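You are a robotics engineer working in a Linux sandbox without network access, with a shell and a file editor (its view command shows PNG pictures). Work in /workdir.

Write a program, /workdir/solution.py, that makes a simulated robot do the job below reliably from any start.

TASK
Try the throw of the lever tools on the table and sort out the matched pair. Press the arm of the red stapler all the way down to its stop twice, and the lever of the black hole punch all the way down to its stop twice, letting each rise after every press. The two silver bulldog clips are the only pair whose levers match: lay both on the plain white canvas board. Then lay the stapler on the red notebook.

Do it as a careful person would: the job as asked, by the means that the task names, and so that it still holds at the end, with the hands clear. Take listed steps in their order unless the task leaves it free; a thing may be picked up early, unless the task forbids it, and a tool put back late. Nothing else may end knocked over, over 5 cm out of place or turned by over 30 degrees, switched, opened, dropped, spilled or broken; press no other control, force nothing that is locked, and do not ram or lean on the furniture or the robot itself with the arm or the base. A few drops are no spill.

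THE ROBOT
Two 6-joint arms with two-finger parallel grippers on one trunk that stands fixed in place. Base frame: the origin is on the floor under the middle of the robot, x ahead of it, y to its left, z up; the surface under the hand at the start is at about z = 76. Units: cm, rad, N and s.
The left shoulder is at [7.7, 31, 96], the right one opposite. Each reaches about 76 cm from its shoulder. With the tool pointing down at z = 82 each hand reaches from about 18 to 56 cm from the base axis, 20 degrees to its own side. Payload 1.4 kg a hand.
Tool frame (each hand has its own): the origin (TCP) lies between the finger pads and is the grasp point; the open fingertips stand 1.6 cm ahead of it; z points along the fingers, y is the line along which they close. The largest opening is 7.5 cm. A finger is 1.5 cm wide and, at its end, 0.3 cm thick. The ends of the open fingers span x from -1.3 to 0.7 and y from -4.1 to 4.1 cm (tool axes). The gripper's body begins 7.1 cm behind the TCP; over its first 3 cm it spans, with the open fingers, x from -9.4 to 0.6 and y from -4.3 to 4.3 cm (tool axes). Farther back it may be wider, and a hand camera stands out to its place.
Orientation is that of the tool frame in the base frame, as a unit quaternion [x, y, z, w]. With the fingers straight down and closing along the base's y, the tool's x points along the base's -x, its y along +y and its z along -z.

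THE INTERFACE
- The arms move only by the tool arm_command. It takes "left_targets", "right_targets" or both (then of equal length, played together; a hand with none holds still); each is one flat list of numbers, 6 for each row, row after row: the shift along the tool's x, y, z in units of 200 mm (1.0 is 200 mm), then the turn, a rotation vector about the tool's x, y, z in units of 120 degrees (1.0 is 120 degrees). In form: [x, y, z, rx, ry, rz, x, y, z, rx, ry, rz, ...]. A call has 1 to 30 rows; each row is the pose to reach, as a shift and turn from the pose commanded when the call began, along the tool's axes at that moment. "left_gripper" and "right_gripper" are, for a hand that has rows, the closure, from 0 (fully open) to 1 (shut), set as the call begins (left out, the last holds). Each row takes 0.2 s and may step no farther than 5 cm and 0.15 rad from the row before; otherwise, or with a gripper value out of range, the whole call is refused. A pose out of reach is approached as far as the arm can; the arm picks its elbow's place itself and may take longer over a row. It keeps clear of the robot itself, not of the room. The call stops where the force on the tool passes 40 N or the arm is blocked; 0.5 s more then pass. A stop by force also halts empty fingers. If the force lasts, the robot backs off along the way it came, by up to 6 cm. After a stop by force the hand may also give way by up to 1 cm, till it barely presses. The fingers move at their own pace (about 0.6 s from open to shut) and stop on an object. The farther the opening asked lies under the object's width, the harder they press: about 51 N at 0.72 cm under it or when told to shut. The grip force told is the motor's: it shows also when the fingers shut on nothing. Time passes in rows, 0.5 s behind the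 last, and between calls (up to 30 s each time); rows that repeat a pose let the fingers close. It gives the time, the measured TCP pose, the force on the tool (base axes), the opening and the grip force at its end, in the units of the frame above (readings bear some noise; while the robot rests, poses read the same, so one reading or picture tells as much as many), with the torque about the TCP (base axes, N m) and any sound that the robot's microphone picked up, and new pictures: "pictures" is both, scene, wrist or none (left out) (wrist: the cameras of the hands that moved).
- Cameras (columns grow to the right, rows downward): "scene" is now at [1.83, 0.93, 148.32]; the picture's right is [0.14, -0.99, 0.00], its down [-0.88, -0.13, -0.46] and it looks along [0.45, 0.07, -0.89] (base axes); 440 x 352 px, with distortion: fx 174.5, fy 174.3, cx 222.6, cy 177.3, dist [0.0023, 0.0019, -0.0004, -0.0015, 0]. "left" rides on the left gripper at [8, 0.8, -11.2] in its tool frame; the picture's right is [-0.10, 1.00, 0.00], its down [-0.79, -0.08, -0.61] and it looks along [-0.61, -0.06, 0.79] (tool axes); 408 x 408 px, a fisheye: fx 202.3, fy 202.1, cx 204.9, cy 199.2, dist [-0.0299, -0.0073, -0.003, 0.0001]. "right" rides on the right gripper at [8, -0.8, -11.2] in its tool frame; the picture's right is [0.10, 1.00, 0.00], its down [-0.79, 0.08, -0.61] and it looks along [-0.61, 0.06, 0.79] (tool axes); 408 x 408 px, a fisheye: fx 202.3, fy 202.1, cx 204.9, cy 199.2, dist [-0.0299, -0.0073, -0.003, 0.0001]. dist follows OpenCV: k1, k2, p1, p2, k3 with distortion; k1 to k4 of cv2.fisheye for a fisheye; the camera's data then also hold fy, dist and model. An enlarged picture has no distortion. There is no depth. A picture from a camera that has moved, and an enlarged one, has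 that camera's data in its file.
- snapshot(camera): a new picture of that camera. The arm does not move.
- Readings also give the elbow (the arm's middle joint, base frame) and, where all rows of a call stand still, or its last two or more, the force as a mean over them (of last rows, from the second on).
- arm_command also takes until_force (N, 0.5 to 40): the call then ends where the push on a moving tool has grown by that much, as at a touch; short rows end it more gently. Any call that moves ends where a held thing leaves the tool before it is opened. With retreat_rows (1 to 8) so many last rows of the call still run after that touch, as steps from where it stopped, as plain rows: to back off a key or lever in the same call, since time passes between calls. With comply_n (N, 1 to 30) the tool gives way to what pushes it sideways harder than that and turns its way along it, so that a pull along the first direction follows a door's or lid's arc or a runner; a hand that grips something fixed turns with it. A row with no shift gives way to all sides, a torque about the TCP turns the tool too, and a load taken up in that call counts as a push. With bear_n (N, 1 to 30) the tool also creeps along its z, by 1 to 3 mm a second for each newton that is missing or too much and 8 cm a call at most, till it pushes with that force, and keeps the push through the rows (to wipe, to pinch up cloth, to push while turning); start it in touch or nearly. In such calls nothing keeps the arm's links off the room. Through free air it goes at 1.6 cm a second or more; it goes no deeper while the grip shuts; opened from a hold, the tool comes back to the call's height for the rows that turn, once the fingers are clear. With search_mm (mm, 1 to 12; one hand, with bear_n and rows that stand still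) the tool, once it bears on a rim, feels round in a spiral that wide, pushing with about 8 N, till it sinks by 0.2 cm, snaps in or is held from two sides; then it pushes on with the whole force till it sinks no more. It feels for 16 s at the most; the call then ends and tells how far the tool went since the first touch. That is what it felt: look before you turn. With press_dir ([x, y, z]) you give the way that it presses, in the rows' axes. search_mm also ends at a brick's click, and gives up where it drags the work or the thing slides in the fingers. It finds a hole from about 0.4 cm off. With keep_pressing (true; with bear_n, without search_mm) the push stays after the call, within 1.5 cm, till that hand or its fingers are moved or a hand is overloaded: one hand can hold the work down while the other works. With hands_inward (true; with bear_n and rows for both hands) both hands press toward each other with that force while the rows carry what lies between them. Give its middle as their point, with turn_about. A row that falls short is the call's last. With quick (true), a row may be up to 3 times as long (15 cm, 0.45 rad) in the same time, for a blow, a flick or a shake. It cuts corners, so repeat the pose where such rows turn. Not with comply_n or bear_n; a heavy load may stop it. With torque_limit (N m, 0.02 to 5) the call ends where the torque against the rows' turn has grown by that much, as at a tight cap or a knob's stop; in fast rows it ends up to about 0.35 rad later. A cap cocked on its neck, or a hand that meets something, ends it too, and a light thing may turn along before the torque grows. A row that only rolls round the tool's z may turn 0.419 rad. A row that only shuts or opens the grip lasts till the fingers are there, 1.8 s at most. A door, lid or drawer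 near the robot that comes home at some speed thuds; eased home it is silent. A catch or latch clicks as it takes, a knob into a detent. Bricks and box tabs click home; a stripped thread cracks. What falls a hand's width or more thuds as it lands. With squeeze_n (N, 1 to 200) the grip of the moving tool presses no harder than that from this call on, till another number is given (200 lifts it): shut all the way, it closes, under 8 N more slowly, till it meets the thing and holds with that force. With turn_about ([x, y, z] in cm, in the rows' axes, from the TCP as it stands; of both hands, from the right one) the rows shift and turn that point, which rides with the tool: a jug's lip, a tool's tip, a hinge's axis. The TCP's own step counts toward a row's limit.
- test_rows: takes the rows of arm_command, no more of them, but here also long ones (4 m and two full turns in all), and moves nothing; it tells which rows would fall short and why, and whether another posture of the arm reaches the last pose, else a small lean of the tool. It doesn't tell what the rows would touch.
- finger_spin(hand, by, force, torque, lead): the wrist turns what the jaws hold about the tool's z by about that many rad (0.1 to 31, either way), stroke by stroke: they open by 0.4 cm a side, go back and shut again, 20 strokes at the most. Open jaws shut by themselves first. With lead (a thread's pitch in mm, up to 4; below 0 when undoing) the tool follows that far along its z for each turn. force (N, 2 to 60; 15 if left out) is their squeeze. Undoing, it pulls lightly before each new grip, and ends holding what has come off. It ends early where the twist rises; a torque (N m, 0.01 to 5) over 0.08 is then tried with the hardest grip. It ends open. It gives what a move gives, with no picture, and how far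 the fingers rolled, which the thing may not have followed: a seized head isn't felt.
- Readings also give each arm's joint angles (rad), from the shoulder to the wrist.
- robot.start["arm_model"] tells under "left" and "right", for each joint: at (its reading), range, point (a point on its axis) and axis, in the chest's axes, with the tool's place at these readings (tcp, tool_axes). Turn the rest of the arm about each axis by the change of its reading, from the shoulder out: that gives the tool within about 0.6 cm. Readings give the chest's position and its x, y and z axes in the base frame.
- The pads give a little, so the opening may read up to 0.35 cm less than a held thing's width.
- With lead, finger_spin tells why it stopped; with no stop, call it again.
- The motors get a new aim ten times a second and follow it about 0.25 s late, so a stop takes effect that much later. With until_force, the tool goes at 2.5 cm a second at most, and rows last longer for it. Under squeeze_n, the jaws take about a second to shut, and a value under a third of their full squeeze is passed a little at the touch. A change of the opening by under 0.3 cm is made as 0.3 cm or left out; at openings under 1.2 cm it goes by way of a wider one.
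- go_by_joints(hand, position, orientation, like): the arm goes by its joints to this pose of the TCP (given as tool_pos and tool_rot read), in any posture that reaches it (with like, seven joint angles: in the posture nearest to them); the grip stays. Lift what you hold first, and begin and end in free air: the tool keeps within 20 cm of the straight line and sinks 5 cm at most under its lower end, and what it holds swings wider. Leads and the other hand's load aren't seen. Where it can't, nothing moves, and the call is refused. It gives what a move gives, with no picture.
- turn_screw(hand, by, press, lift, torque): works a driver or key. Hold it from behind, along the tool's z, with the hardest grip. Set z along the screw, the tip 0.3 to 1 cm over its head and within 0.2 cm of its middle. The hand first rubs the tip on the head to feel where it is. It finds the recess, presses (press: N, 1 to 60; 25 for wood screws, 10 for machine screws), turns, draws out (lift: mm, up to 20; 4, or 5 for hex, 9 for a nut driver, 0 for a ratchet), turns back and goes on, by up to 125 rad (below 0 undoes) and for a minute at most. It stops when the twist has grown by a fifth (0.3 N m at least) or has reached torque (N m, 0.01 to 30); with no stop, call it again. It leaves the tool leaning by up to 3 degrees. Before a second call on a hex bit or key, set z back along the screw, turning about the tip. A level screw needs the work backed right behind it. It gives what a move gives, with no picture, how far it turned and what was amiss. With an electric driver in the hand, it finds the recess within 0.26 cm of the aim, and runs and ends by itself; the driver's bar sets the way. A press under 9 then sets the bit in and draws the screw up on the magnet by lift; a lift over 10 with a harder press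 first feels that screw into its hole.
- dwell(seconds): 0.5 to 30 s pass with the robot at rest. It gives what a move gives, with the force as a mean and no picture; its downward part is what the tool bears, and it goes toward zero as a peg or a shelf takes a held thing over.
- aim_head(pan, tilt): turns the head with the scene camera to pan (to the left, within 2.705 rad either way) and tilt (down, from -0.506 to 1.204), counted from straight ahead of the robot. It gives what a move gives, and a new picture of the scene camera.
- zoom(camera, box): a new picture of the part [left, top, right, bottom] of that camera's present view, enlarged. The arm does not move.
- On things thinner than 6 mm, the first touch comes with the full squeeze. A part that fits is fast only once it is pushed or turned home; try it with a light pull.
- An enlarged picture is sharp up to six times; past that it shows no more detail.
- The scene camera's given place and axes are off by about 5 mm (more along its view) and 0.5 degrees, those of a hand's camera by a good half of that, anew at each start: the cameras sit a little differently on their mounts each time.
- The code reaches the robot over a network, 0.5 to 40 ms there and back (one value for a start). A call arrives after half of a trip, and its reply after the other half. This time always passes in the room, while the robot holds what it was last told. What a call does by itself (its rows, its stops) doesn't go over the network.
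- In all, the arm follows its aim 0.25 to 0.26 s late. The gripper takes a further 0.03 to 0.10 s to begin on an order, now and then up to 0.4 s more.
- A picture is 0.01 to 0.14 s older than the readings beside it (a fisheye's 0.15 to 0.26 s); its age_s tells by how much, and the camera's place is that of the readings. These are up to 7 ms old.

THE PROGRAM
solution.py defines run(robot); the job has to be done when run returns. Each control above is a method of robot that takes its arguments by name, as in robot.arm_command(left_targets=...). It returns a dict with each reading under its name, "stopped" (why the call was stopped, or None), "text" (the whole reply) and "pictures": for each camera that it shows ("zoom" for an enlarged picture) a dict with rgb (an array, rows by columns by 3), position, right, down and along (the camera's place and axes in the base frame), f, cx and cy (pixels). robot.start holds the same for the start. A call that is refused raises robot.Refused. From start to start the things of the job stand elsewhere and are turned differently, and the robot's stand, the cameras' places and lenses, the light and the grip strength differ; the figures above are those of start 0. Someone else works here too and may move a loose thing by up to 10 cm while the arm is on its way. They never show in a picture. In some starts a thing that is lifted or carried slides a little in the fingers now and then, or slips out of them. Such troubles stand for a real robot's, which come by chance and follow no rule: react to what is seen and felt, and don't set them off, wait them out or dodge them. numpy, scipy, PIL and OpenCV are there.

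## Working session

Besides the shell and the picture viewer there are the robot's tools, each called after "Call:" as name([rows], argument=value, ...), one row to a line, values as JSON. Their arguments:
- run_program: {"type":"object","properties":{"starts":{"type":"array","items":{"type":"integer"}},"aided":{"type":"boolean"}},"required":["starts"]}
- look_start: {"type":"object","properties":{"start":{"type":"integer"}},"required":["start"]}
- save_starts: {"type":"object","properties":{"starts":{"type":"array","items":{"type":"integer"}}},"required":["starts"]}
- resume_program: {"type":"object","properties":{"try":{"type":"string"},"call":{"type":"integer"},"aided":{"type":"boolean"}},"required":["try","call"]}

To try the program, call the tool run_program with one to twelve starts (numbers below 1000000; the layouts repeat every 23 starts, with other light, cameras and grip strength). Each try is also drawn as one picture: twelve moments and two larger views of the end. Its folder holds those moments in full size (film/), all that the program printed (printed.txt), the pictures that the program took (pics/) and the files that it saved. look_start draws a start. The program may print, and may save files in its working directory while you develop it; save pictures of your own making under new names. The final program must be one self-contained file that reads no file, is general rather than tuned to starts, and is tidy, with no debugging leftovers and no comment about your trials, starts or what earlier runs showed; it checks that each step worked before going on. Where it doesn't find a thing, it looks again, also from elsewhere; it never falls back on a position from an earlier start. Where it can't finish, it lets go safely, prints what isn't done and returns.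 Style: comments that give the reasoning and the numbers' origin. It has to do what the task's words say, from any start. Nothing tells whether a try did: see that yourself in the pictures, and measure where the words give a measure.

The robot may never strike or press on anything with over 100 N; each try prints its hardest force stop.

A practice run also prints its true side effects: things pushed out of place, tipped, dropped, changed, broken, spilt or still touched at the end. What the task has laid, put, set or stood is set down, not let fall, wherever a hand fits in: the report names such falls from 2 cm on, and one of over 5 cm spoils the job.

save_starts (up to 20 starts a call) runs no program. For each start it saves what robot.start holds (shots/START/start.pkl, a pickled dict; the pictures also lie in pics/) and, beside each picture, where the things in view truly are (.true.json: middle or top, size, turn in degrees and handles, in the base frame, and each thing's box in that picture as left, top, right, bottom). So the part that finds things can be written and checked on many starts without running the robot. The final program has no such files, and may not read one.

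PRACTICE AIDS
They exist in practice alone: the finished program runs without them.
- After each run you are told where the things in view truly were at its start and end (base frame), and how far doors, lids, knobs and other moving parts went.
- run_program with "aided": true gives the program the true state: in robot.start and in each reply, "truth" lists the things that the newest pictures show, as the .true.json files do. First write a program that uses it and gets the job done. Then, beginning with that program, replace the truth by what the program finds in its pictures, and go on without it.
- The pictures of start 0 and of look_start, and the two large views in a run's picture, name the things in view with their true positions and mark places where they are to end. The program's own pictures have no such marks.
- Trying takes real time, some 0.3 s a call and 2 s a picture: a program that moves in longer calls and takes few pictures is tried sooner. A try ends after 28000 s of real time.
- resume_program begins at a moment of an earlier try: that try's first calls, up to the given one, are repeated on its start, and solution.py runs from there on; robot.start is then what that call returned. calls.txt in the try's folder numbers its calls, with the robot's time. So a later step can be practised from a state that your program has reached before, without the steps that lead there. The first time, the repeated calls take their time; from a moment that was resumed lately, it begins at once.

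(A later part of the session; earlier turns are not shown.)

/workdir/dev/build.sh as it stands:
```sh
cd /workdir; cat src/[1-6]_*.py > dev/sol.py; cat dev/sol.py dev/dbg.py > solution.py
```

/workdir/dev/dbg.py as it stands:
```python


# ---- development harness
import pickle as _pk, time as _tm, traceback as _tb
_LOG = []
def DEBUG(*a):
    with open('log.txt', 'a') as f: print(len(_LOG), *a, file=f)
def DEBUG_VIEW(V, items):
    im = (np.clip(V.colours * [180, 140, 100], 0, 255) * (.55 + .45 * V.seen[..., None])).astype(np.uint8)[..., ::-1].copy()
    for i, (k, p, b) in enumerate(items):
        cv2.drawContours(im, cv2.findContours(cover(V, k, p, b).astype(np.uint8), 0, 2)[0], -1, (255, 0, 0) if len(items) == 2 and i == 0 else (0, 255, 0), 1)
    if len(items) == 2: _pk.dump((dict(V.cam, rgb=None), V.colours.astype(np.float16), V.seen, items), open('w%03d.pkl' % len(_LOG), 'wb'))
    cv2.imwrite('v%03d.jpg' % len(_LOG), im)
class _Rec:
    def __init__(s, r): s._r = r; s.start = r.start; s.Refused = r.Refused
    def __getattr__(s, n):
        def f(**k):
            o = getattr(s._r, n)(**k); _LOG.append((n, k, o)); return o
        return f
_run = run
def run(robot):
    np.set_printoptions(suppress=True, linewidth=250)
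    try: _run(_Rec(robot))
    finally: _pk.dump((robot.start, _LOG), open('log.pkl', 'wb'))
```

Call:
run_program(starts=[300,301,302,303,304,305,306,307,308,309,310,311])

```text
start 300: the program ran to its end; ended at 234 s after 151 calls; force stops 0; side effects: none; picture: runs/029_start300/film.png
truly, at the start (base frame, cm): stapler arm middle [40.9, 10.9, 80.2], turned to -0.0 degrees (shut 0.0, open 9.0); hole punch lever middle [36.9, -23.0, 81.8], turned to -0.0 degrees (shut 0.0, open 16.0); bulldog clip middle [34.4, 14.1, 76.8], turned -55.0 degrees; white canvas board middle [31.6, -7.6, 76.1], turned -66.0 degrees; bulldog clip middle [28.1, -21.2, 76.8], turned -169.0 degrees; stapler middle [40.9, 11.0, 77.7], turned -90.0 degrees; spare journal middle [58.6, -12.9, 76.7], turned -92.0 degrees; clip lever middle [26.9, -21.5, 77.3], turned to -31.0 degrees (shut -31.0, open 30.0); hole punch middle [38.0, -23.0, 78.0], turned -90.0 degrees; clip lever middle [35.1, 13.2, 77.3], turned to -31.0 degrees (shut -31.0, open 30.0); large white paint tube middle [52.8, 61.6, 77.3], turned -91.0 degrees; wide flat brush middle [54.7, -29.1, 76.7], turned 0.0 degrees; ribbon offcut middle [52.3, 22.1, 76.2], its own corners [[50.5, 23.8, 76.2], [52.8, 19.9, 76.2], [54.1, 20.5, 76.2], [51.8, 24.3, 76.2]], 100% lying open; large yellow paint tube middle [52.8, 68.4, 77.3], turned -90.0 degrees; white mixing dish middle [63.5, 42.0, 77.7], turned -90.0 degrees; nozzle cap middle [62.2, 61.4, 78.2], turned -91.0 degrees
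truly, at the end (base frame, cm): stapler arm middle [58.3, -13.7, 81.5], turned to -0.0 degrees (shut 0.0, open 9.0); hole punch lever middle [37.0, -23.0, 81.8], turned to -0.0 degrees (shut 0.0, open 16.0); bulldog clip middle [34.8, -6.4, 77.1], turned 21.0 degrees; white canvas board middle [31.6, -7.5, 76.1], turned -66.0 degrees; bulldog clip middle [28.7, -8.8, 77.1], turned -156.0 degrees; stapler middle [58.5, -13.7, 79.0], turned -168.0 degrees; spare journal middle [58.6, -12.9, 76.7], turned -92.0 degrees; hole punch middle [38.1, -23.0, 78.0], turned -90.0 degrees; clip lever middle [27.6, -9.3, 77.6], turned to -31.0 degrees (shut -31.0, open 30.0); large white paint tube middle [52.8, 61.6, 77.3], turned -91.0 degrees; ribbon offcut middle [52.3, 22.1, 76.2], its own corners [[50.5, 23.8, 76.2], [52.8, 19.9, 76.2], [54.1, 20.5, 76.2], [51.8, 24.3, 76.2]], 100% lying open; wide flat brush middle [54.7, -29.1, 76.7], turned 0.0 degrees; clip lever middle [35.9, -6.0, 77.6], turned to -31.0 degrees (shut -31.0, open 30.0); large yellow paint tube middle [52.8, 68.4, 77.3], turned -90.0 degrees; white mixing dish middle [63.5, 42.0, 77.7], turned -90.0 degrees
truly, parts that move: stapler arm turns from 0 (shut) to 9 (open) degrees: -0 at the start, -0 to 9 on the way, -0 at the end; hole punch lever turns from 0 (shut) to 16 (open) degrees: -0 at the start, -0 to 16 on the way, -0 at the end; clip lever turns from -31 (shut) to 30 (open) degrees: -31 at the start, -31 to -31 on the way, -31 at the end; clip lever turns from -31 (shut) to 30 (open) degrees: -31 at the start, -31 to -31 on the way, -31 at the end; wide flat brush bristles turns from -45 (shut) to 45 (open) degrees: 0.1 at the start, 0.1 to 0.1 on the way, 0.1 at the end; clip lever turns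 from -31 (shut) to 30 (open) degrees: -31 at the start, -31 to -31 on the way, -31 at the end; clip lever turns from -31 (shut) to 30 (open) degrees: -31 at the start, -31 to -31 on the way, -31 at the end; clip lever turns from -31 (shut) to 30 (open) degrees: -31 at the start, -31 to -31 on the way, -31 at the end
Done: both levers pressed twice, both clips on the board, the stapler on the notebook.

start 301: the program ran to its end; ended at 276 s after 175 calls; force stops 0; side effects: none; picture: runs/029_start301/film.png
truly, at the start (base frame, cm): stapler arm middle [44.4, 19.6, 80.1], turned to -0.0 degrees (shut 0.0, open 9.0); hole punch lever middle [46.9, -18.0, 81.8], turned to -0.0 degrees (shut 0.0, open 16.0); bulldog clip middle [31.9, 21.4, 76.8], turned -38.0 degrees; white canvas board middle [47.7, -4.8, 76.2], turned -86.0 degrees; bulldog clip middle [39.5, 3.9, 76.8], turned 162.0 degrees; stapler middle [44.4, 19.7, 77.6], turned -90.0 degrees; spare journal middle [66.8, -3.1, 76.7], turned 178.0 degrees; clip lever middle [38.4, 4.2, 77.3], turned to -31.0 degrees (shut -31.0, open 30.0); hole punch middle [48.0, -18.0, 78.0], turned -90.0 degrees; clip lever middle [32.8, 20.6, 77.3], turned to -31.0 degrees (shut -31.0, open 30.0)
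truly, at the end (base frame, cm): stapler arm middle [66.3, -0.6, 81.5], turned to -0.0 degrees (shut 0.0, open 9.0); hole punch lever middle [47.0, -18.0, 81.8], turned to -0.0 degrees (shut 0.0, open 16.0); bulldog clip middle [51.9, -3.7, 77.2], turned -11.0 degrees; white canvas board middle [47.8, -4.8, 76.2], turned -86.0 degrees; bulldog clip middle [45.1, -4.7, 77.1], turned -176.0 degrees; stapler middle [66.3, -0.5, 79.0], turned -49.0 degrees; spare journal middle [66.8, -3.1, 76.7], turned 178.0 degrees; hole punch middle [48.1, -18.0, 78.0], turned -90.0 degrees
truly, parts that move: stapler arm turns from 0 (shut) to 9 (open) degrees: -0 at the start, -0 to 9 on the way, -0 at the end; hole punch lever turns from 0 (shut) to 16 (open) degrees: -0 at the start, -0 to 16 on the way, -0 at the end; clip lever turns from -31 (shut) to 30 (open) degrees: -31 at the start, -31 to -31 on the way, -31 at the end; clip lever turns from -31 (shut) to 30 (open) degrees: -31 at the start, -31 to -31 on the way, -31 at the end; clip lever turns from -31 (shut) to 30 (open) degrees: -31 at the start, -31 to -31 on the way, -31 at the end; wide flat brush bristles turns from -45 (shut) to 45 (open) degrees: 0.1 at the start, 0.1 to 0.1 on the way, 0.1 at the end; clip lever turns from -31 (shut) to 30 (open) degrees: -31 at the start, -31 to -31 on the way, -31 at the end; clip lever turns from -31 (shut) to 30 (open) degrees: -31 at the start, -31 to -31 on the way, -31 at the end
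Setback: the fingers didn't get the clip squarely
Done: both levers pressed twice, both clips on the board, the stapler on the notebook.

start 302: the program ran to its end; ended at 235 s after 151 calls; force stops 0; side effects: none; picture: runs/029_start302/film.png
truly, at the start (base frame, cm): stapler arm middle [40.7, 23.8, 80.1], turned to -0.0 degrees (shut 0.0, open 9.0); hole punch lever middle [41.9, -23.0, 81.8], turned to -0.0 degrees (shut 0.0, open 16.0); bulldog clip middle [26.9, -3.7, 76.8], turned 151.0 degrees; white canvas board middle [37.4, -4.9, 76.1], turned 94.0 degrees; bulldog clip middle [31.4, -17.3, 76.8], turned -34.0 degrees; stapler middle [40.6, 23.7, 77.6], turned 67.0 degrees; spare journal middle [60.1, -5.6, 76.7], turned -4.0 degrees; clip lever middle [32.4, -18.0, 77.3], turned to -31.0 degrees (shut -31.0, open 30.0); clip lever middle [25.9, -3.1, 77.3], turned to -31.0 degrees (shut -31.0, open 30.0); hole punch middle [43.0, -23.0, 78.0], turned -90.0 degrees; wide flat brush middle [59.7, -29.1, 76.7], turned 0.0 degrees; large white paint tube middle [57.8, 61.6, 77.3], turned -91.0 degrees
truly, at the end (base frame, cm): stapler arm middle [60.0, -5.1, 81.5], turned to -0.0 degrees (shut 0.0, open 9.0); hole punch lever middle [42.0, -23.0, 81.8], turned to -0.0 degrees (shut 0.0, open 16.0); bulldog clip middle [34.0, -5.3, 77.1], turned -176.0 degrees; white canvas board middle [37.4, -4.9, 76.1], turned 94.0 degrees; bulldog clip middle [41.0, -4.4, 77.1], turned 3.0 degrees; stapler middle [60.0, -5.3, 79.0], turned 72.0 degrees; spare journal middle [60.1, -5.6, 76.7], turned -4.0 degrees; hole punch middle [43.0, -23.0, 78.0], turned -90.0 degrees; clip lever middle [32.8, -5.4, 77.6], turned to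 -31.0 degrees (shut -31.0, open 30.0); large white paint tube middle [57.8, 61.6, 77.3], turned -91.0 degrees; ribbon offcut middle [57.3, 22.1, 76.2], its own corners [[55.5, 23.8, 76.2], [57.8, 19.9, 76.2], [59.1, 20.5, 76.2], [56.8, 24.3, 76.2]], 100% lying open; wide flat brush middle [59.7, -29.1, 76.7], turned 0.0 degrees
truly, parts that move: stapler arm turns from 0 (shut) to 9 (open) degrees: -0 at the start, -0 to 9 on the way, -0 at the end; hole punch lever turns from 0 (shut) to 16 (open) degrees: -0 at the start, -0 to 16 on the way, -0 at the end; clip lever turns from -31 (shut) to 30 (open) degrees: -31 at the start, -31 to -31 on the way, -31 at the end; clip lever turns from -31 (shut) to 30 (open) degrees: -31 at the start, -31 to -31 on the way, -31 at the end; clip lever turns from -31 (shut) to 30 (open) degrees: -31 at the start, -31 to -31 on the way, -31 at the end; wide flat brush bristles turns from -45 (shut) to 45 (open) degrees: 0.1 at the start, 0.1 to 0.1 on the way, 0.1 at the end; clip lever turns from -31 (shut) to 30 (open) degrees: -31 at the start, -31 to -31 on the way, -31 at the end; clip lever turns from -31 (shut) to 30 (open) degrees: -31 at the start, -31 to -31 on the way, -31 at the end
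Done: both levers pressed twice, both clips on the board, the stapler on the notebook.

start 303: the program ran to its end; ended at 249 s after 157 calls; force stops 0; side effects: none; picture: runs/029_start303/film.png
truly, at the start (base frame, cm): stapler arm middle [37.1, 18.8, 80.1], turned to -0.0 degrees (shut 0.0, open 9.0); hole punch lever middle [41.9, -23.0, 81.8], turned to -0.0 degrees (shut 0.0, open 16.0); bulldog clip middle [42.8, 2.0, 76.8], turned -27.0 degrees; white canvas board middle [38.0, -6.4, 76.1], turned -111.0 degrees; bulldog clip middle [30.9, -15.3, 76.8], turned -136.0 degrees; stapler middle [37.2, 18.7, 77.6], turned 113.0 degrees; spare journal middle [64.2, -11.4, 76.7], turned -164.0 degrees; clip lever middle [30.1, -16.2, 77.3], turned to -31.0 degrees (shut -31.0, open 30.0); hole punch middle [43.0, -23.0, 78.0], turned -90.0 degrees; clip lever middle [43.8, 1.5, 77.3], turned to -31.0 degrees (shut -31.0, open 30.0); large white paint tube middle [57.8, 61.6, 77.3], turned -91.0 degrees; wide flat brush middle [59.7, -29.1, 76.7], turned 0.0 degrees; ribbon offcut middle [57.3, 22.1, 76.2], its own corners [[55.5, 23.8, 76.2], [57.8, 19.9, 76.2], [59.1, 20.5, 76.2], [56.8, 24.3, 76.2]], 100% lying open
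truly, at the end (base frame, cm): stapler arm middle [63.6, -10.3, 81.5], turned to -0.0 degrees (shut 0.0, open 9.0); hole punch lever middle [42.0, -23.0, 81.8], turned to -0.0 degrees (shut 0.0, open 16.0); bulldog clip middle [35.1, -5.1, 77.1], turned -21.0 degrees; white canvas board middle [38.0, -6.4, 76.1], turned -111.0 degrees; bulldog clip middle [41.3, -7.5, 77.1], turned 159.0 degrees; stapler middle [63.7, -10.4, 79.0], turned 135.0 degrees; spare journal middle [64.2, -11.4, 76.7], turned -164.0 degrees; hole punch middle [43.1, -23.0, 78.0], turned -90.0 degrees; large white paint tube middle [57.8, 61.6, 77.3], turned -91.0 degrees; ribbon offcut middle [57.3, 22.1, 76.2], its own corners [[55.5, 23.8, 76.2], [57.8, 19.9, 76.2], [59.1, 20.5, 76.2], [56.8, 24.3, 76.2]], 100% lying open; clip lever middle [36.2, -5.6, 77.6], turned to -31.0 degrees (shut -31.0, open 30.0); clip lever middle [40.2, -7.1, 77.6], turned to -31.0 degrees (shut -31.0, open 30.0)
truly, parts that move: stapler arm turns from 0 (shut) to 9 (open) degrees: -0 at the start, -0 to 9 on the way, -0 at the end; hole punch lever turns from 0 (shut) to 16 (open) degrees: -0 at the start, -0 to 16 on the way, -0 at the end; clip lever turns from -31 (shut) to 30 (open) degrees: -31 at the start, -31 to -31 on the way, -31 at the end; clip lever turns from -31 (shut) to 30 (open) degrees: -31 at the start, -31 to -31 on the way, -31 at the end; clip lever turns from -31 (shut) to 30 (open) degrees: -31 at the start, -31 to -31 on the way, -31 at the end; wide flat brush bristles turns from -45 (shut) to 45 (open) degrees: 0.1 at the start, 0.1 to 0.1 on the way, 0.1 at the end; clip lever turns from -31 (shut) to 30 (open) degrees: -31 at the start, -31 to -31 on the way, -31 at the end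; clip lever turns from -31 (shut) to 30 (open) degrees: -31 at the start, -31 to -31 on the way, -31 at the end
Done: both levers pressed twice, both clips on the board, the stapler on the notebook.

start 304: the program ran to its end; ended at 335 s after 212 calls; force stops 0; side effects: none; picture: runs/029_start304/film.png
truly, at the start (base frame, cm): stapler arm middle [33.2, 12.8, 80.1], turned to -0.0 degrees (shut 0.0, open 9.0); hole punch lever middle [63.6, -18.4, 81.8], turned to -0.0 degrees (shut 0.0, open 16.0); bulldog clip middle [38.2, 0.4, 76.8], turned 100.0 degrees; white canvas board middle [45.4, -12.0, 76.1], turned 130.0 degrees; bulldog clip middle [50.1, -21.9, 76.8], turned -12.0 degrees; stapler middle [33.4, 12.7, 77.6], turned 162.0 degrees; spare journal middle [71.7, 1.4, 76.7], turned 150.0 degrees; clip lever middle [38.0, 1.6, 77.3], turned to -31.0 degrees (shut -31.0, open 30.0); ribbon offcut middle [42.6, 24.4, 76.2], its own corners [[40.1, 24.3, 76.2], [44.5, 23.2, 76.2], [45.0, 24.5, 76.2], [40.7, 25.5, 76.2]], 100% lying open; large peach paint tube middle [52.8, 30.1, 77.4], turned -45.0 degrees; large pink paint tube middle [56.2, 26.1, 77.4], turned -37.0 degrees; white mixing dish middle [36.4, 46.3, 77.7], turned -45.0 degrees; tube cap middle [62.6, 28.4, 77.9], turned 145.0 degrees; nozzle cap middle [59.4, 36.8, 78.3], turned -45.0 degrees; hole punch middle [64.3, -17.7, 78.0], turned -45.0 degrees
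truly, at the end (base frame, cm): stapler arm middle [71.1, 1.1, 81.5], turned to -0.0 degrees (shut 0.0, open 9.0); hole punch lever middle [63.9, -18.3, 81.8], turned to -0.0 degrees (shut 0.0, open 16.0); bulldog clip middle [47.5, -10.2, 77.1], turned 40.0 degrees; white canvas board middle [45.4, -12.0, 76.1], turned 130.0 degrees; bulldog clip middle [43.0, -14.0, 77.1], turned 40.0 degrees; stapler middle [71.2, 1.1, 79.0], turned -150.0 degrees; spare journal middle [71.7, 1.4, 76.7], turned 150.0 degrees; white mixing dish middle [36.4, 46.3, 77.7], turned -45.0 degrees; grey mixing dish middle [31.1, 53.8, 77.7], turned -45.0 degrees; large white paint tube middle [15.0, 52.7, 77.3], turned -46.0 degrees; nozzle cap middle [21.7, 59.2, 78.2], turned -46.0 degrees; large yellow paint tube middle [10.2, 57.4, 77.3], turned -45.0 degrees; nozzle cap middle [16.8, 64.1, 78.2], turned -45.0 degrees; green mixing dish middle [27.9, 64.0, 77.7], turned -45.0 degrees; brown board card middle [44.9, 54.8, 76.1], turned -53.0 degrees; cream board card middle [38.2, 62.9, 76.1], turned -39.0 degrees
truly, parts that move: stapler arm turns from 0 (shut) to 9 (open) degrees: -0 at the start, -0 to 9 on the way, -0 at the end; hole punch lever turns from 0 (shut) to 16 (open) degrees: -0 at the start, -0 to 16 on the way, -0 at the end; clip lever turns from -31 (shut) to 30 (open) degrees: -31 at the start, -31 to -31 on the way, -31 at the end; clip lever turns from -31 (shut) to 30 (open) degrees: -31 at the start, -31 to -31 on the way, -31 at the end; clip lever turns from -31 (shut) to 30 (open) degrees: -31 at the start, -31 to -31 on the way, -31 at the end; clip lever turns from -31 (shut) to 30 (open) degrees: -31 at the start, -31 to -31 on the way, -31 at the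 end; clip lever turns from -31 (shut) to 30 (open) degrees: -31 at the start, -31 to -31 on the way, -31 at the end; clip lever turns from -31 (shut) to 30 (open) degrees: -31 at the start, -31 to -31 on the way, -31 at the end
Setback: the fingers missed the stapler's lever
Done: both levers pressed twice, both clips on the board, the stapler on the notebook.

start 305: the program ran to its end; ended at 247 s after 152 calls; force stops 0; side effects: none; picture: runs/029_start305/film.png
truly, at the start (base frame, cm): stapler arm middle [34.5, 26.1, 80.1], turned to -0.0 degrees (shut 0.0, open 9.0); hole punch lever middle [41.9, -13.0, 81.8], turned to -0.0 degrees (shut 0.0, open 16.0); bulldog clip middle [38.1, 15.6, 76.8], turned 68.0 degrees; white canvas board middle [38.6, 2.4, 76.1], turned 114.0 degrees; bulldog clip middle [31.0, -9.1, 76.8], turned 138.0 degrees; stapler middle [34.6, 26.2, 77.6], turned -162.0 degrees; spare journal middle [62.9, -1.9, 76.7], turned -172.0 degrees; clip lever middle [30.2, -8.3, 77.3], turned to -31.0 degrees (shut -31.0, open 30.0); clip lever middle [38.5, 16.7, 77.3], turned to -31.0 degrees (shut -31.0, open 30.0); hole punch middle [43.0, -13.0, 78.0], turned -90.0 degrees; wide flat brush middle [59.7, -19.1, 76.7], turned 0.0 degrees
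truly, at the end (base frame, cm): stapler arm middle [62.1, -1.8, 81.5], turned to -0.0 degrees (shut 0.0, open 9.0); hole punch lever middle [42.0, -13.0, 81.8], turned to -0.0 degrees (shut 0.0, open 16.0); bulldog clip middle [41.7, 4.8, 77.1], turned 24.0 degrees; white canvas board middle [38.6, 2.4, 76.1], turned 114.0 degrees; bulldog clip middle [36.8, 1.5, 77.1], turned 36.0 degrees; stapler middle [62.2, -1.9, 79.0], turned 128.0 degrees; spare journal middle [62.9, -1.9, 76.7], turned -172.0 degrees; ribbon offcut middle [57.3, 32.1, 76.2], its own corners [[55.5, 33.8, 76.2], [57.9, 29.9, 76.2], [59.1, 30.5, 76.2], [56.8, 34.3, 76.2]], 100% lying open; hole punch middle [43.0, -13.0, 78.0], turned -90.0 degrees
truly, parts that move: stapler arm turns from 0 (shut) to 9 (open) degrees: -0 at the start, -0 to 9 on the way, -0 at the end; hole punch lever turns from 0 (shut) to 16 (open) degrees: -0 at the start, -0 to 16 on the way, -0 at the end; clip lever turns from -31 (shut) to 30 (open) degrees: -31 at the start, -31 to -31 on the way, -31 at the end; clip lever turns from -31 (shut) to 30 (open) degrees: -31 at the start, -31 to -31 on the way, -31 at the end; wide flat brush bristles turns from -45 (shut) to 45 (open) degrees: 0.1 at the start, 0.1 to 0.1 on the way, 0.1 at the end; clip lever turns from -31 (shut) to 30 (open) degrees: -31 at the start, -31 to -31 on the way, -31 at the end; clip lever turns from -31 (shut) to 30 (open) degrees: -31 at the start, -31 to -31 on the way, -31 at the end; clip lever turns from -31 (shut) to 30 (open) degrees: -31 at the start, -31 to -31 on the way, -31 at the end
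Done: both levers pressed twice, both clips on the board, the stapler on the notebook.

start 306: the program ran to its end; ended at 245 s after 158 calls; force stops 0; side effects: none; picture: runs/029_start306/film.png
truly, at the start (base frame, cm): stapler arm middle [39.8, 30.0, 80.1], turned to -0.0 degrees (shut 0.0, open 9.0); hole punch lever middle [41.9, -13.0, 81.8], turned to -0.0 degrees (shut 0.0, open 16.0); bulldog clip middle [31.1, 17.5, 76.8], turned 157.0 degrees; white canvas board middle [40.3, 8.1, 76.2], turned 57.0 degrees; bulldog clip middle [27.8, -13.1, 76.8], turned 177.0 degrees; stapler middle [39.9, 29.9, 77.6], turned 144.0 degrees; spare journal middle [62.5, 0.2, 76.7], turned -92.0 degrees; clip lever middle [26.6, -13.0, 77.3], turned to -31.0 degrees (shut -31.0, open 30.0); clip lever middle [30.0, 18.0, 77.3], turned to -31.0 degrees (shut -31.0, open 30.0); hole punch middle [43.0, -13.0, 78.0], turned -90.0 degrees; ribbon offcut middle [57.3, 32.1, 76.2], its own corners [[55.5, 33.8, 76.2], [57.9, 29.9, 76.2], [59.1, 30.5, 76.2], [56.8, 34.3, 76.2]], 100% lying open; wide flat brush middle [59.7, -19.1, 76.7], turned 0.0 degrees
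truly, at the end (base frame, cm): stapler arm middle [62.3, 1.2, 81.5], turned to -0.0 degrees (shut 0.0, open 9.0); hole punch lever middle [42.0, -13.0, 81.8], turned to -0.0 degrees (shut 0.0, open 16.0); bulldog clip middle [37.7, 9.7, 77.1], turned 148.0 degrees; white canvas board middle [40.3, 8.1, 76.2], turned 57.0 degrees; bulldog clip middle [42.1, 6.7, 77.2], turned 148.0 degrees; stapler middle [62.4, 1.1, 79.0], turned 163.0 degrees; spare journal middle [62.5, 0.2, 76.7], turned -92.0 degrees; clip lever middle [36.7, 10.3, 77.6], turned to -31.0 degrees (shut -31.0, open 30.0); hole punch middle [43.1, -13.0, 78.0], turned -90.0 degrees; ribbon offcut middle [57.3, 32.1, 76.2], its own corners [[55.5, 33.8, 76.2], [57.9, 29.9, 76.2], [59.1, 30.5, 76.2], [56.8, 34.3, 76.2]], 100% lying open; clip lever middle [41.1, 7.4, 77.6], turned to -31.0 degrees (shut -31.0, open 30.0)
truly, parts that move: stapler arm turns from 0 (shut) to 9 (open) degrees: -0 at the start, -0 to 9 on the way, -0 at the end; hole punch lever turns from 0 (shut) to 16 (open) degrees: -0 at the start, -0 to 16 on the way, -0 at the end; clip lever turns from -31 (shut) to 30 (open) degrees: -31 at the start, -31 to -31 on the way, -31 at the end; clip lever turns from -31 (shut) to 30 (open) degrees: -31 at the start, -31 to -31 on the way, -31 at the end; wide flat brush bristles turns from -45 (shut) to 45 (open) degrees: 0.1 at the start, 0.1 to 0.1 on the way, 0.1 at the end; clip lever turns from -31 (shut) to 30 (open) degrees: -31 at the start, -31 to -31 on the way, -31 at the end; clip lever turns from -31 (shut) to 30 (open) degrees: -31 at the start, -31 to -31 on the way, -31 at the end; clip lever turns from -31 (shut) to 30 (open) degrees: -31 at the start, -31 to -31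 on the way, -31 at the end
Done: both levers pressed twice, both clips on the board, the stapler on the notebook.

start 307: the program ran to its end; ended at 259 s after 165 calls; force stops 0; side effects: none; picture: runs/029_start307/film.png
truly, at the start (base frame, cm): stapler arm middle [41.1, 23.0, 80.2], turned to -0.0 degrees (shut 0.0, open 9.0); hole punch lever middle [41.9, -18.0, 81.8], turned to -0.0 degrees (shut 0.0, open 16.0); bulldog clip middle [40.3, 12.1, 76.8], turned 166.0 degrees; white canvas board middle [32.8, 6.5, 76.1], turned -160.0 degrees; bulldog clip middle [31.7, -5.4, 76.8], turned -100.0 degrees; stapler middle [41.0, 23.1, 77.6], turned -18.0 degrees; spare journal middle [61.6, 0.5, 76.7], turned 79.0 degrees; clip lever middle [31.5, -6.6, 77.3], turned to -31.0 degrees (shut -31.0, open 30.0); clip lever middle [39.1, 12.3, 77.3], turned to -31.0 degrees (shut -31.0, open 30.0); hole punch middle [43.0, -18.0, 78.0], turned -90.0 degrees; ribbon offcut middle [57.3, 27.1, 76.2], its own corners [[55.5, 28.8, 76.2], [57.8, 24.9, 76.2], [59.1, 25.5, 76.2], [56.8, 29.3, 76.2]], 100% lying open; wide flat brush middle [59.7, -24.1, 76.7], turned 0.0 degrees
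truly, at the end (base frame, cm): stapler arm middle [61.5, 0.1, 81.5], turned to -0.0 degrees (shut 0.0, open 9.0); hole punch lever middle [42.0, -18.0, 81.8], turned to -0.0 degrees (shut 0.0, open 16.0); bulldog clip middle [31.7, 9.7, 77.1], turned -70.0 degrees; white canvas board middle [32.8, 6.5, 76.1], turned -160.0 degrees; bulldog clip middle [34.0, 3.9, 77.1], turned -68.0 degrees; stapler middle [61.4, 0.1, 79.0], turned -26.0 degrees; spare journal middle [61.7, 0.4, 76.7], turned 80.0 degrees; hole punch middle [43.1, -18.0, 78.0], turned -90.0 degrees; clip lever middle [32.1, 8.6, 77.6], turned to -31.0 degrees (shut -31.0, open 30.0); ribbon offcut middle [57.3, 27.1, 76.2], its own corners [[55.5, 28.8, 76.2], [57.8, 24.9, 76.2], [59.1, 25.5, 76.2], [56.8, 29.3, 76.2]], 100% lying open
truly, parts that move: stapler arm turns from 0 (shut) to 9 (open) degrees: -0 at the start, -0 to 9 on the way, -0 at the end; hole punch lever turns from 0 (shut) to 16 (open) degrees: -0 at the start, -0 to 16 on the way, -0 at the end; clip lever turns from -31 (shut) to 30 (open) degrees: -31 at the start, -31 to -31 on the way, -31 at the end; clip lever turns from -31 (shut) to 30 (open) degrees: -31 at the start, -31 to -31 on the way, -31 at the end; wide flat brush bristles turns from -45 (shut) to 45 (open) degrees: 0.1 at the start, 0.1 to 0.1 on the way, 0.1 at the end; clip lever turns from -31 (shut) to 30 (open) degrees: -31 at the start, -31 to -31 on the way, -31 at the end; clip lever turns from -31 (shut) to 30 (open) degrees: -31 at the start, -31 to -31 on the way, -31 at the end; clip lever turns from -31 (shut) to 30 (open) degrees: -31 at the start, -31 to -31 on the way, -31 at the end
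Setback: the clip is not where it was
Done: both levers pressed twice, both clips on the board, the stapler on the notebook.

start 308: the program ran to its end; ended at 253 s after 157 calls; force stops 0; side effects: none; picture: runs/029_start308/film.png
truly, at the start (base frame, cm): stapler arm middle [45.7, 23.9, 80.2], turned to -0.0 degrees (shut 0.0, open 9.0); hole punch lever middle [46.9, -13.0, 81.8], turned to -0.0 degrees (shut 0.0, open 16.0); bulldog clip middle [38.0, 14.7, 76.8], turned 127.0 degrees; white canvas board middle [35.2, 5.0, 76.1], turned -24.0 degrees; bulldog clip middle [37.0, -7.2, 76.8], turned -12.0 degrees; stapler middle [45.6, 23.9, 77.6], turned -15.0 degrees; spare journal middle [70.1, 1.2, 76.7], turned 2.0 degrees; clip lever middle [37.2, 15.6, 77.3], turned to -31.0 degrees (shut -31.0, open 30.0); clip lever middle [38.2, -7.5, 77.3], turned to -31.0 degrees (shut -31.0, open 30.0); hole punch middle [48.0, -13.0, 78.0], turned -90.0 degrees; ribbon offcut middle [62.3, 32.1, 76.2], its own corners [[60.5, 33.8, 76.2], [62.9, 29.9, 76.2], [64.1, 30.4, 76.2], [61.8, 34.3, 76.2]], 100% lying open
truly, at the end (base frame, cm): stapler arm middle [68.9, 3.6, 81.5], turned to -0.0 degrees (shut 0.0, open 9.0); hole punch lever middle [47.0, -13.0, 81.8], turned to -0.0 degrees (shut 0.0, open 16.0); bulldog clip middle [35.8, 8.9, 77.1], turned 64.0 degrees; white canvas board middle [35.2, 5.0, 76.1], turned -24.0 degrees; bulldog clip middle [34.8, 3.1, 77.1], turned 63.0 degrees; stapler middle [68.8, 3.7, 79.0], turned -44.0 degrees; spare journal middle [70.1, 1.1, 76.7], turned 2.0 degrees; clip lever middle [36.3, 10.0, 77.6], turned to -31.0 degrees (shut -31.0, open 30.0); clip lever middle [35.4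, 4.1, 77.6], turned to -31.0 degrees (shut -31.0, open 30.0); hole punch middle [48.0, -13.0, 78.0], turned -90.0 degrees; ribbon offcut middle [62.3, 32.1, 76.2], its own corners [[60.5, 33.8, 76.2], [62.9, 29.9, 76.2], [64.1, 30.4, 76.2], [61.8, 34.3, 76.2]], 100% lying open
truly, parts that move: stapler arm turns from 0 (shut) to 9 (open) degrees: -0 at the start, -0 to 9 on the way, -0 at the end; hole punch lever turns from 0 (shut) to 16 (open) degrees: -0 at the start, -0 to 16 on the way, -0 at the end; clip lever turns from -31 (shut) to 30 (open) degrees: -31 at the start, -31 to -31 on the way, -31 at the end; clip lever turns from -31 (shut) to 30 (open) degrees: -31 at the start, -31 to -31 on the way, -31 at the end; wide flat brush bristles turns from -45 (shut) to 45 (open) degrees: 0.1 at the start, 0.1 to 0.1 on the way, 0.1 at the end; clip lever turns from -31 (shut) to 30 (open) degrees: -31 at the start, -31 to -31 on the way, -31 at the end; clip lever turns from -31 (shut) to 30 (open) degrees: -31 at the start, -31 to -31 on the way, -31 at the end; clip lever turns from -31 (shut) to 30 (open) degrees: -31 at the start, -31 to -31 on the way, -31 at the end
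Done: both levers pressed twice, both clips on the board, the stapler on the notebook.

start 309: the program ran to its end; ended at 235 s after 148 calls; force stops 0; side effects: none; picture: runs/029_start309/film.png
truly, at the start (base frame, cm): stapler arm middle [35.4, 17.6, 80.1], turned to -0.0 degrees (shut 0.0, open 9.0); hole punch lever middle [41.9, -23.0, 81.8], turned to -0.0 degrees (shut 0.0, open 16.0); bulldog clip middle [24.9, 3.5, 76.8], turned 95.0 degrees; white canvas board middle [34.4, -5.3, 76.1], turned -8.0 degrees; bulldog clip middle [26.9, -24.1, 76.8], turned 139.0 degrees; stapler middle [35.3, 17.7, 77.6], turned -66.0 degrees; spare journal middle [57.0, -4.2, 76.7], turned -77.0 degrees; clip lever middle [26.1, -23.3, 77.3], turned to -31.0 degrees (shut -31.0, open 30.0); hole punch middle [43.0, -23.0, 78.0], turned -90.0 degrees; clip lever middle [24.8, 4.7, 77.3], turned to -31.0 degrees (shut -31.0, open 30.0); wide flat brush middle [59.7, -29.1, 76.7], turned 0.0 degrees; large white paint tube middle [57.8, 61.6, 77.3], turned -91.0 degrees; ribbon offcut middle [57.3, 22.1, 76.2], its own corners [[55.5, 23.8, 76.2], [57.8, 19.9, 76.2], [59.1, 20.5, 76.2], [56.8, 24.3, 76.2]], 100% lying open
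truly, at the end (base frame, cm): stapler arm middle [57.2, -3.7, 81.5], turned to -0.0 degrees (shut 0.0, open 9.0); hole punch lever middle [42.0, -23.0, 81.8], turned to -0.0 degrees (shut 0.0, open 16.0); bulldog clip middle [36.2, -1.9, 77.1], turned 84.0 degrees; white canvas board middle [34.4, -5.3, 76.1], turned -8.0 degrees; bulldog clip middle [33.5, -8.6, 77.1], turned -99.0 degrees; stapler middle [57.4, -3.7, 79.0], turned -152.0 degrees; spare journal middle [57.0, -4.2, 76.7], turned -77.0 degrees; hole punch middle [43.1, -23.0, 78.0], turned -90.0 degrees; clip lever middle [33.3, -9.8, 77.6], turned to -31.0 degrees (shut -31.0, open 30.0); ribbon offcut middle [57.3, 22.1, 76.2], its own corners [[55.5, 23.8, 76.2], [57.8, 19.9, 76.2], [59.1, 20.5, 76.2], [56.8, 24.3, 76.2]], 100% lying open; large white paint tube middle [57.8, 61.6, 77.3], turned -91.0 degrees
truly, parts that move: stapler arm turns from 0 (shut) to 9 (open) degrees: -0 at the start, -0 to 9 on the way, -0 at the end; hole punch lever turns from 0 (shut) to 16 (open) degrees: -0 at the start, -0 to 16 on the way, -0 at the end; clip lever turns from -31 (shut) to 30 (open) degrees: -31 at the start, -31 to -31 on the way, -31 at the end; clip lever turns from -31 (shut) to 30 (open) degrees: -31 at the start, -31 to -31 on the way, -31 at the end; wide flat brush bristles turns from -45 (shut) to 45 (open) degrees: 0.1 at the start, 0.1 to 0.1 on the way, 0.1 at the end; clip lever turns from -31 (shut) to 30 (open) degrees: -31 at the start, -31 to -31 on the way, -31 at the end; clip lever turns from -31 (shut) to 30 (open) degrees: -31 at the start, -31 to -31 on the way, -31 at the end; clip lever turns from -31 (shut) to 30 (open) degrees: -31 at the start, -31 to -31 on the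 way, -31 at the end
Done: both levers pressed twice, both clips on the board, the stapler on the notebook.

start 310: the program ran to its end; ended at 291 s after 178 calls; force stops 0; side effects: none; picture: runs/029_start310/film.png
truly, at the start (base frame, cm): stapler arm middle [37.0, 20.4, 80.2], turned to -0.0 degrees (shut 0.0, open 9.0); hole punch lever middle [36.9, -18.0, 81.8], turned to -0.0 degrees (shut 0.0, open 16.0); bulldog clip middle [21.2, 9.8, 76.8], turned 89.0 degrees; white canvas board middle [39.5, -0.1, 76.2], turned 0.0 degrees; bulldog clip middle [24.0, -16.9, 76.8], turned -2.0 degrees; stapler middle [36.9, 20.3, 77.7], turned 39.0 degrees; spare journal middle [57.3, -6.5, 76.7], turned 19.0 degrees; clip lever middle [25.2, -16.9, 77.3], turned to -31.0 degrees (shut -31.0, open 30.0); hole punch middle [38.0, -18.0, 78.0], turned -90.0 degrees; clip lever middle [21.2, 11.0, 77.3], turned to -31.0 degrees (shut -31.0, open 30.0); ribbon offcut middle [52.3, 27.1, 76.2], its own corners [[50.5, 28.8, 76.2], [52.8, 24.9, 76.2], [54.1, 25.5, 76.2], [51.8, 29.3, 76.2]], 100% lying open; wide flat brush middle [54.7, -24.1, 76.7], turned 0.0 degrees; large pink paint tube middle [63.2, 18.7, 77.4], turned -82.0 degrees; large peach paint tube middle [63.6, 24.0, 77.4], turned -90.0 degrees; tube cap middle [69.3, 15.8, 77.9], turned 100.0 degrees
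truly, at the end (base frame, cm): stapler arm middle [58.0, -6.3, 81.5], turned to -0.0 degrees (shut 0.0, open 9.0); hole punch lever middle [37.0, -18.0, 81.8], turned to -0.0 degrees (shut 0.0, open 16.0); bulldog clip middle [39.6, -3.7, 77.2], turned 91.0 degrees; white canvas board middle [39.5, -0.2, 76.2], turned 0.0 degrees; bulldog clip middle [39.7, 2.4, 77.2], turned -90.0 degrees; stapler middle [57.9, -6.2, 79.0], turned -56.0 degrees; spare journal middle [57.3, -6.5, 76.7], turned 19.0 degrees; hole punch middle [38.0, -18.0, 78.0], turned -90.0 degrees; ribbon offcut middle [52.3, 27.1, 76.2], its own corners [[50.5, 28.8, 76.2], [52.8, 24.9, 76.2], [54.1, 25.5, 76.2], [51.8, 29.3, 76.2]], 100% lying open; large white paint tube middle [52.8, 66.6, 77.3], turned -91.0 degrees; wide flat brush middle [54.7, -24.1, 76.7], turned 0.0 degrees; white mixing dish middle [63.5, 47.0, 77.7], turned -90.0 degrees
truly, parts that move: stapler arm turns from 0 (shut) to 9 (open) degrees: -0 at the start, -0 to 9 on the way, -0 at the end; hole punch lever turns from 0 (shut) to 16 (open) degrees: -0 at the start, -0 to 16 on the way, -0 at the end; clip lever turns from -31 (shut) to 30 (open) degrees: -31 at the start, -31 to -31 on the way, -31 at the end; clip lever turns from -31 (shut) to 30 (open) degrees: -31 at the start, -31 to -31 on the way, -31 at the end; wide flat brush bristles turns from -45 (shut) to 45 (open) degrees: 0.1 at the start, 0.1 to 0.1 on the way, 0.1 at the end; clip lever turns from -31 (shut) to 30 (open) degrees: -31 at the start, -31 to -31 on the way, -31 at the end; clip lever turns from -31 (shut) to 30 (open) degrees: -31 at the start, -31 to -31 on the way, -31 at the end; clip lever turns from -31 (shut) to 30 (open) degrees: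 -31 at the start, -31 to -31 on the way, -31 at the end
Setback: the clip is not where it was
Done: both levers pressed twice, both clips on the board, the stapler on the notebook.

start 311: the program ran to its end; ended at 241 s after 156 calls; force stops 0; side effects: none; picture: runs/029_start311/film.png
truly, at the start (base frame, cm): stapler arm middle [45.6, 28.7, 80.2], turned to -0.0 degrees (shut 0.0, open 9.0); hole punch lever middle [46.9, -13.0, 81.8], turned to -0.0 degrees (shut 0.0, open 16.0); bulldog clip middle [35.9, 10.7, 76.8], turned 163.0 degrees; white canvas board middle [43.4, 3.2, 76.1], turned 98.0 degrees; bulldog clip middle [34.7, -13.2, 76.8], turned -175.0 degrees; stapler middle [45.5, 28.7, 77.6], turned 4.0 degrees; spare journal middle [64.9, 3.2, 76.7], turned -175.0 degrees; clip lever middle [33.5, -13.3, 77.3], turned to -31.0 degrees (shut -31.0, open 30.0); clip lever middle [34.8, 11.0, 77.3], turned to -31.0 degrees (shut -31.0, open 30.0); hole punch middle [48.0, -13.0, 78.0], turned -90.0 degrees
truly, at the end (base frame, cm): stapler arm middle [64.3, 2.7, 81.5], turned to -0.0 degrees (shut 0.0, open 9.0); hole punch lever middle [47.0, -13.0, 81.8], turned to -0.0 degrees (shut 0.0, open 16.0); bulldog clip middle [40.2, 2.8, 77.1], turned -171.0 degrees; white canvas board middle [43.4, 3.2, 76.1], turned 98.0 degrees; bulldog clip middle [46.8, 2.8, 77.1], turned 157.0 degrees; stapler middle [64.2, 2.8, 79.0], turned -56.0 degrees; spare journal middle [64.9, 3.2, 76.7], turned -175.0 degrees; hole punch middle [48.1, -13.0, 78.0], turned -90.0 degrees; ribbon offcut middle [62.3, 32.1, 76.2], its own corners [[60.5, 33.8, 76.2], [62.8, 30.0, 76.2], [64.1, 30.5, 76.2], [61.8, 34.3, 76.2]],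 100% lying open
truly, parts that move: stapler arm turns from 0 (shut) to 9 (open) degrees: -0 at the start, -0 to 9 on the way, -0 at the end; hole punch lever turns from 0 (shut) to 16 (open) degrees: -0 at the start, -0 to 16 on the way, -0 at the end; clip lever turns from -31 (shut) to 30 (open) degrees: -31 at the start, -31 to -31 on the way, -31 at the end; clip lever turns from -31 (shut) to 30 (open) degrees: -31 at the start, -31 to -31 on the way, -31 at the end; wide flat brush bristles turns from -45 (shut) to 45 (open) degrees: 0.1 at the start, 0.1 to 0.1 on the way, 0.1 at the end; clip lever turns from -31 (shut) to 30 (open) degrees: -31 at the start, -31 to -31 on the way, -31 at the end; clip lever turns from -31 (shut) to 30 (open) degrees: -31 at the start, -31 to -31 on the way, -31 at the end; clip lever turns from -31 (shut) to 30 (open) degrees: -31 at the start, -31 to -31 on the way, -31 at the end
Done: both levers pressed twice, both clips on the board, the stapler on the notebook.
```

```bash
cd /workdir; cat /tmp/t4v.txt | cut -c1-260; ls runs/029_start304 runs/029_start304/pics | tr '\n' ' ' | cut -c1-900; echo; sed -n 12,62p runs/029_start304/calls.txt | cut -c1-110
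```

```text
stapler 67 [(0, '38_173'), (0, '66_146'), (0.74, '2_002'), (0.74, '62_141'), (0.76, '35_154'), (0.77, '67_148')] false [(0.42, '34_203'), (0.42, '34_002'), (0.41, '5_171')]
hole punch 62 [(0.71, '45_137'), (0.71, '45_002'), (0.71, '55_002'), (0.72, '11_002'), (0.76, '62_002'), (0.76, '62_141')] false [(0.47, '62_141'), (0.47, '62_002'), (0.46, '60_002')]
clip 134 [(0.61, '55_002'), (0.62, '5_002'), (0.64, '32_002'), (0.64, '39_002'), (0.64, '27_002'), (0.65, '37_136')] false [(0.54, '41_175'), (0.54, '18_002'), (0.53, '7_002')]
board 67 [(0.65, '126_165'), (0.67, '80_149'), (0.68, '34_203'), (0.68, '103_186'), (0.68, '172_164'), (0.69, '149_163')] false [(0.67, '39_171'), (0.53, '23_002'), (0.5, '18_134')]
notebook 67 [(0.64, '62_141'), (0.64, '64_181'), (0.65, '18_134'), (0.65, '63_145'), (0.67, '41_175'), (0.68, '61_148')] false [(0.46, '23_002'), (0.38, '45_137'), (0.38, '37_136')]
runs/029_start304: calls.txt film film.png pics printed.txt solution.py  runs/029_start304/pics: 000_left.json 000_left.png 000_right.json 000_right.png 000_scene.json 000_scene.png 004_scene.json 004_scene.png 005_zoom.json 005_zoom.png 006_zoom.json 006_zoom.png 007_zoom.json 007_zoom.png 008_zoom.json 008_zoom.png 009_left.json 009_left.png 012_right.json 012_right.png 020_left.json 020_left.png 031_scene.json 031_scene.png 032_zoom.json 032_zoom.png 033_zoom.json 033_zoom.png 034_zoom.json 034_zoom.png 035_zoom.json 035_zoom.png 040_left.json 040_left.png 050_left.json 050_left.png 063_scene.json 063_scene.png 064_zoom.json 064_zoom.png 065_zoom.json 065_zoom.png 066_zoom.json 066_zoom.png 067_zoom.json 067_zoom.png 072_right.json 072_right.png 089_right.json 089_right.png 111_scene.json 111_scene.png 112_zoom.json 112_zoom.png 113_zoom.json 113_zoom.png 114_zoom.json 114_zoom.png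 11

12 36.7 s arm_command
13 36.7 s test_rows
14 42.4 s arm_command
15 43.6 s arm_command
16 46.3 s arm_command
17 48.0 s arm_command
18 49.4 s arm_command
19 50.7 s arm_command
20 52.7 s arm_command
21 53.6 s arm_command
22 59.5 s arm_command
23 60.6 s aim_head
24 60.6 s zoom
25 60.6 s zoom
26 60.6 s zoom
27 60.7 s zoom
28 66.2 s arm_command
29 66.3 s test_rows
30 69.8 s arm_command
31 71.0 s arm_command
32 73.5 s arm_command
33 75.3 s arm_command
34 76.6 s arm_command
35 77.9 s arm_command
36 79.3 s arm_command
37 81.4 s arm_command
38 82.3 s arm_command
39 83.5 s arm_command
40 86.2 s arm_command
41 87.1 s arm_command
42 88.9 s arm_command
43 90.2 s arm_command
44 91.5 s arm_command
45 92.9 s arm_command
46 95.0 s arm_command
47 96.0 s arm_command
48 99.7 s arm_command
49 100.7 s aim_head
50 100.8 s zoom
51 100.8 s zoom
52 100.8 s zoom
53 100.9 s zoom
54 102.6 s arm_command
55 102.6 s test_rows
56 106.8 s arm_command
57 107.9 s arm_command
58 110.6 s arm_command
59 112.3 s arm_command
60 113.7 s arm_command
61 115.0 s arm_command
62 116.4 s arm_command
```

```bash
cd /workdir; cp solution.py dev/final_v1.py; sh dev/build.sh
```

```text
(no output)
```

Call:
run_program(starts=[304,301], aided=true)

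```text
start 304: the program ran to its end; ended at 325 s after 201 calls; force stops 0; side effects: none; picture: runs/030_start304/film.png
truly, at the start (base frame, cm): stapler arm middle [33.2, 12.8, 80.1], turned to -0.0 degrees (shut 0.0, open 9.0); hole punch lever middle [63.6, -18.4, 81.8], turned to -0.0 degrees (shut 0.0, open 16.0); bulldog clip middle [38.2, 0.4, 76.8], turned 100.0 degrees; white canvas board middle [45.4, -12.0, 76.1], turned 130.0 degrees; bulldog clip middle [50.1, -21.9, 76.8], turned -12.0 degrees; stapler middle [33.4, 12.7, 77.6], turned 162.0 degrees; spare journal middle [71.7, 1.4, 76.7], turned 150.0 degrees; clip lever middle [38.0, 1.6, 77.3], turned to -31.0 degrees (shut -31.0, open 30.0); ribbon offcut middle [42.6, 24.4, 76.2], its own corners [[40.1, 24.3, 76.2], [44.5, 23.2, 76.2], [45.0, 24.5, 76.2], [40.7, 25.5, 76.2]], 100% lying open; large peach paint tube middle [52.8, 30.1, 77.4], turned -45.0 degrees; large pink paint tube middle [56.2, 26.1, 77.4], turned -37.0 degrees; white mixing dish middle [36.4, 46.3, 77.7], turned -45.0 degrees; tube cap middle [62.6, 28.4, 77.9], turned 145.0 degrees; nozzle cap middle [59.4, 36.8, 78.3], turned -45.0 degrees; hole punch middle [64.3, -17.7, 78.0], turned -45.0 degrees
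truly, at the end (base frame, cm): stapler arm middle [71.0, 1.3, 81.5], turned to -0.0 degrees (shut 0.0, open 9.0); hole punch lever middle [63.9, -18.3, 81.8], turned to -0.0 degrees (shut 0.0, open 16.0); bulldog clip middle [48.0, -10.0, 77.1], turned 43.0 degrees; white canvas board middle [45.4, -12.0, 76.1], turned 130.0 degrees; bulldog clip middle [43.3, -14.6, 77.1], turned 40.0 degrees; stapler middle [71.2, 1.4, 79.0], turned -149.0 degrees; spare journal middle [71.7, 1.4, 76.7], turned 150.0 degrees; white mixing dish middle [36.4, 46.3, 77.7], turned -45.0 degrees; grey mixing dish middle [31.1, 53.8, 77.7], turned -45.0 degrees; large white paint tube middle [15.0, 52.7, 77.3], turned -46.0 degrees; nozzle cap middle [21.7, 59.2, 78.2], turned -46.0 degrees; large yellow paint tube middle [10.2, 57.4, 77.3], turned -45.0 degrees; green mixing dish middle [27.9, 64.0, 77.7], turned -45.0 degrees; brown board card middle [44.9, 54.8, 76.1], turned -53.0 degrees; cream board card middle [38.2, 62.9, 76.1], turned -39.0 degrees; large blue paint tube middle [5.4, 62.2, 77.3], turned -44.0 degrees
truly, parts that move: stapler arm turns from 0 (shut) to 9 (open) degrees: -0 at the start, -0 to 9 on the way, -0 at the end; hole punch lever turns from 0 (shut) to 16 (open) degrees: -0 at the start, -0 to 16 on the way, -0 at the end; clip lever turns from -31 (shut) to 30 (open) degrees: -31 at the start, -31 to -31 on the way, -31 at the end; clip lever turns from -31 (shut) to 30 (open) degrees: -31 at the start, -31 to -31 on the way, -31 at the end; clip lever turns from -31 (shut) to 30 (open) degrees: -31 at the start, -31 to -31 on the way, -31 at the end; clip lever turns from -31 (shut) to 30 (open) degrees: -31 at the start, -31 to -31 on the way,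 -31 at the end; clip lever turns from -31 (shut) to 30 (open) degrees: -31 at the start, -31 to -31 on the way, -31 at the end; clip lever turns from -31 (shut) to 30 (open) degrees: -31 at the start, -31 to -31 on the way, -31 at the end
Setback: the clip is not where it was
Done: both levers pressed twice, both clips on the board, the stapler on the notebook.

start 301: the program ran to its end; ended at 249 s after 158 calls; force stops 0; side effects: none; picture: runs/030_start301/film.png
truly, at the start (base frame, cm): stapler arm middle [44.4, 19.6, 80.1], turned to -0.0 degrees (shut 0.0, open 9.0); hole punch lever middle [46.9, -18.0, 81.8], turned to -0.0 degrees (shut 0.0, open 16.0); bulldog clip middle [31.9, 21.4, 76.8], turned -38.0 degrees; white canvas board middle [47.7, -4.8, 76.2], turned -86.0 degrees; bulldog clip middle [39.5, 3.9, 76.8], turned 162.0 degrees; stapler middle [44.4, 19.7, 77.6], turned -90.0 degrees; spare journal middle [66.8, -3.1, 76.7], turned 178.0 degrees; clip lever middle [38.4, 4.2, 77.3], turned to -31.0 degrees (shut -31.0, open 30.0); hole punch middle [48.0, -18.0, 78.0], turned -90.0 degrees; clip lever middle [32.8, 20.6, 77.3], turned to -31.0 degrees (shut -31.0, open 30.0)
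truly, at the end (base frame, cm): stapler arm middle [66.4, -0.6, 81.5], turned to -0.0 degrees (shut 0.0, open 9.0); hole punch lever middle [47.0, -18.0, 81.8], turned to -0.0 degrees (shut 0.0, open 16.0); bulldog clip middle [50.9, -3.8, 77.2], turned -25.0 degrees; white canvas board middle [47.7, -4.8, 76.2], turned -86.0 degrees; bulldog clip middle [44.6, -4.9, 77.1], turned -175.0 degrees; stapler middle [66.3, -0.5, 79.0], turned -48.0 degrees; spare journal middle [66.8, -3.1, 76.7], turned 178.0 degrees; hole punch middle [48.0, -18.0, 78.0], turned -90.0 degrees
truly, parts that move: stapler arm turns from 0 (shut) to 9 (open) degrees: -0 at the start, -0 to 9 on the way, -0 at the end; hole punch lever turns from 0 (shut) to 16 (open) degrees: -0 at the start, -0 to 16 on the way, -0 at the end; clip lever turns from -31 (shut) to 30 (open) degrees: -31 at the start, -31 to -31 on the way, -31 at the end; clip lever turns from -31 (shut) to 30 (open) degrees: -31 at the start, -31 to -31 on the way, -31 at the end; clip lever turns from -31 (shut) to 30 (open) degrees: -31 at the start, -31 to -31 on the way, -31 at the end; wide flat brush bristles turns from -45 (shut) to 45 (open) degrees: 0.1 at the start, 0.1 to 0.1 on the way, 0.1 at the end; clip lever turns from -31 (shut) to 30 (open) degrees: -31 at the start, -31 to -31 on the way, -31 at the end; clip lever turns from -31 (shut) to 30 (open) degrees: -31 at the start, -31 to -31 on the way, -31 at the end
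Done: both levers pressed twice, both clips on the board, the stapler on the notebook.
```

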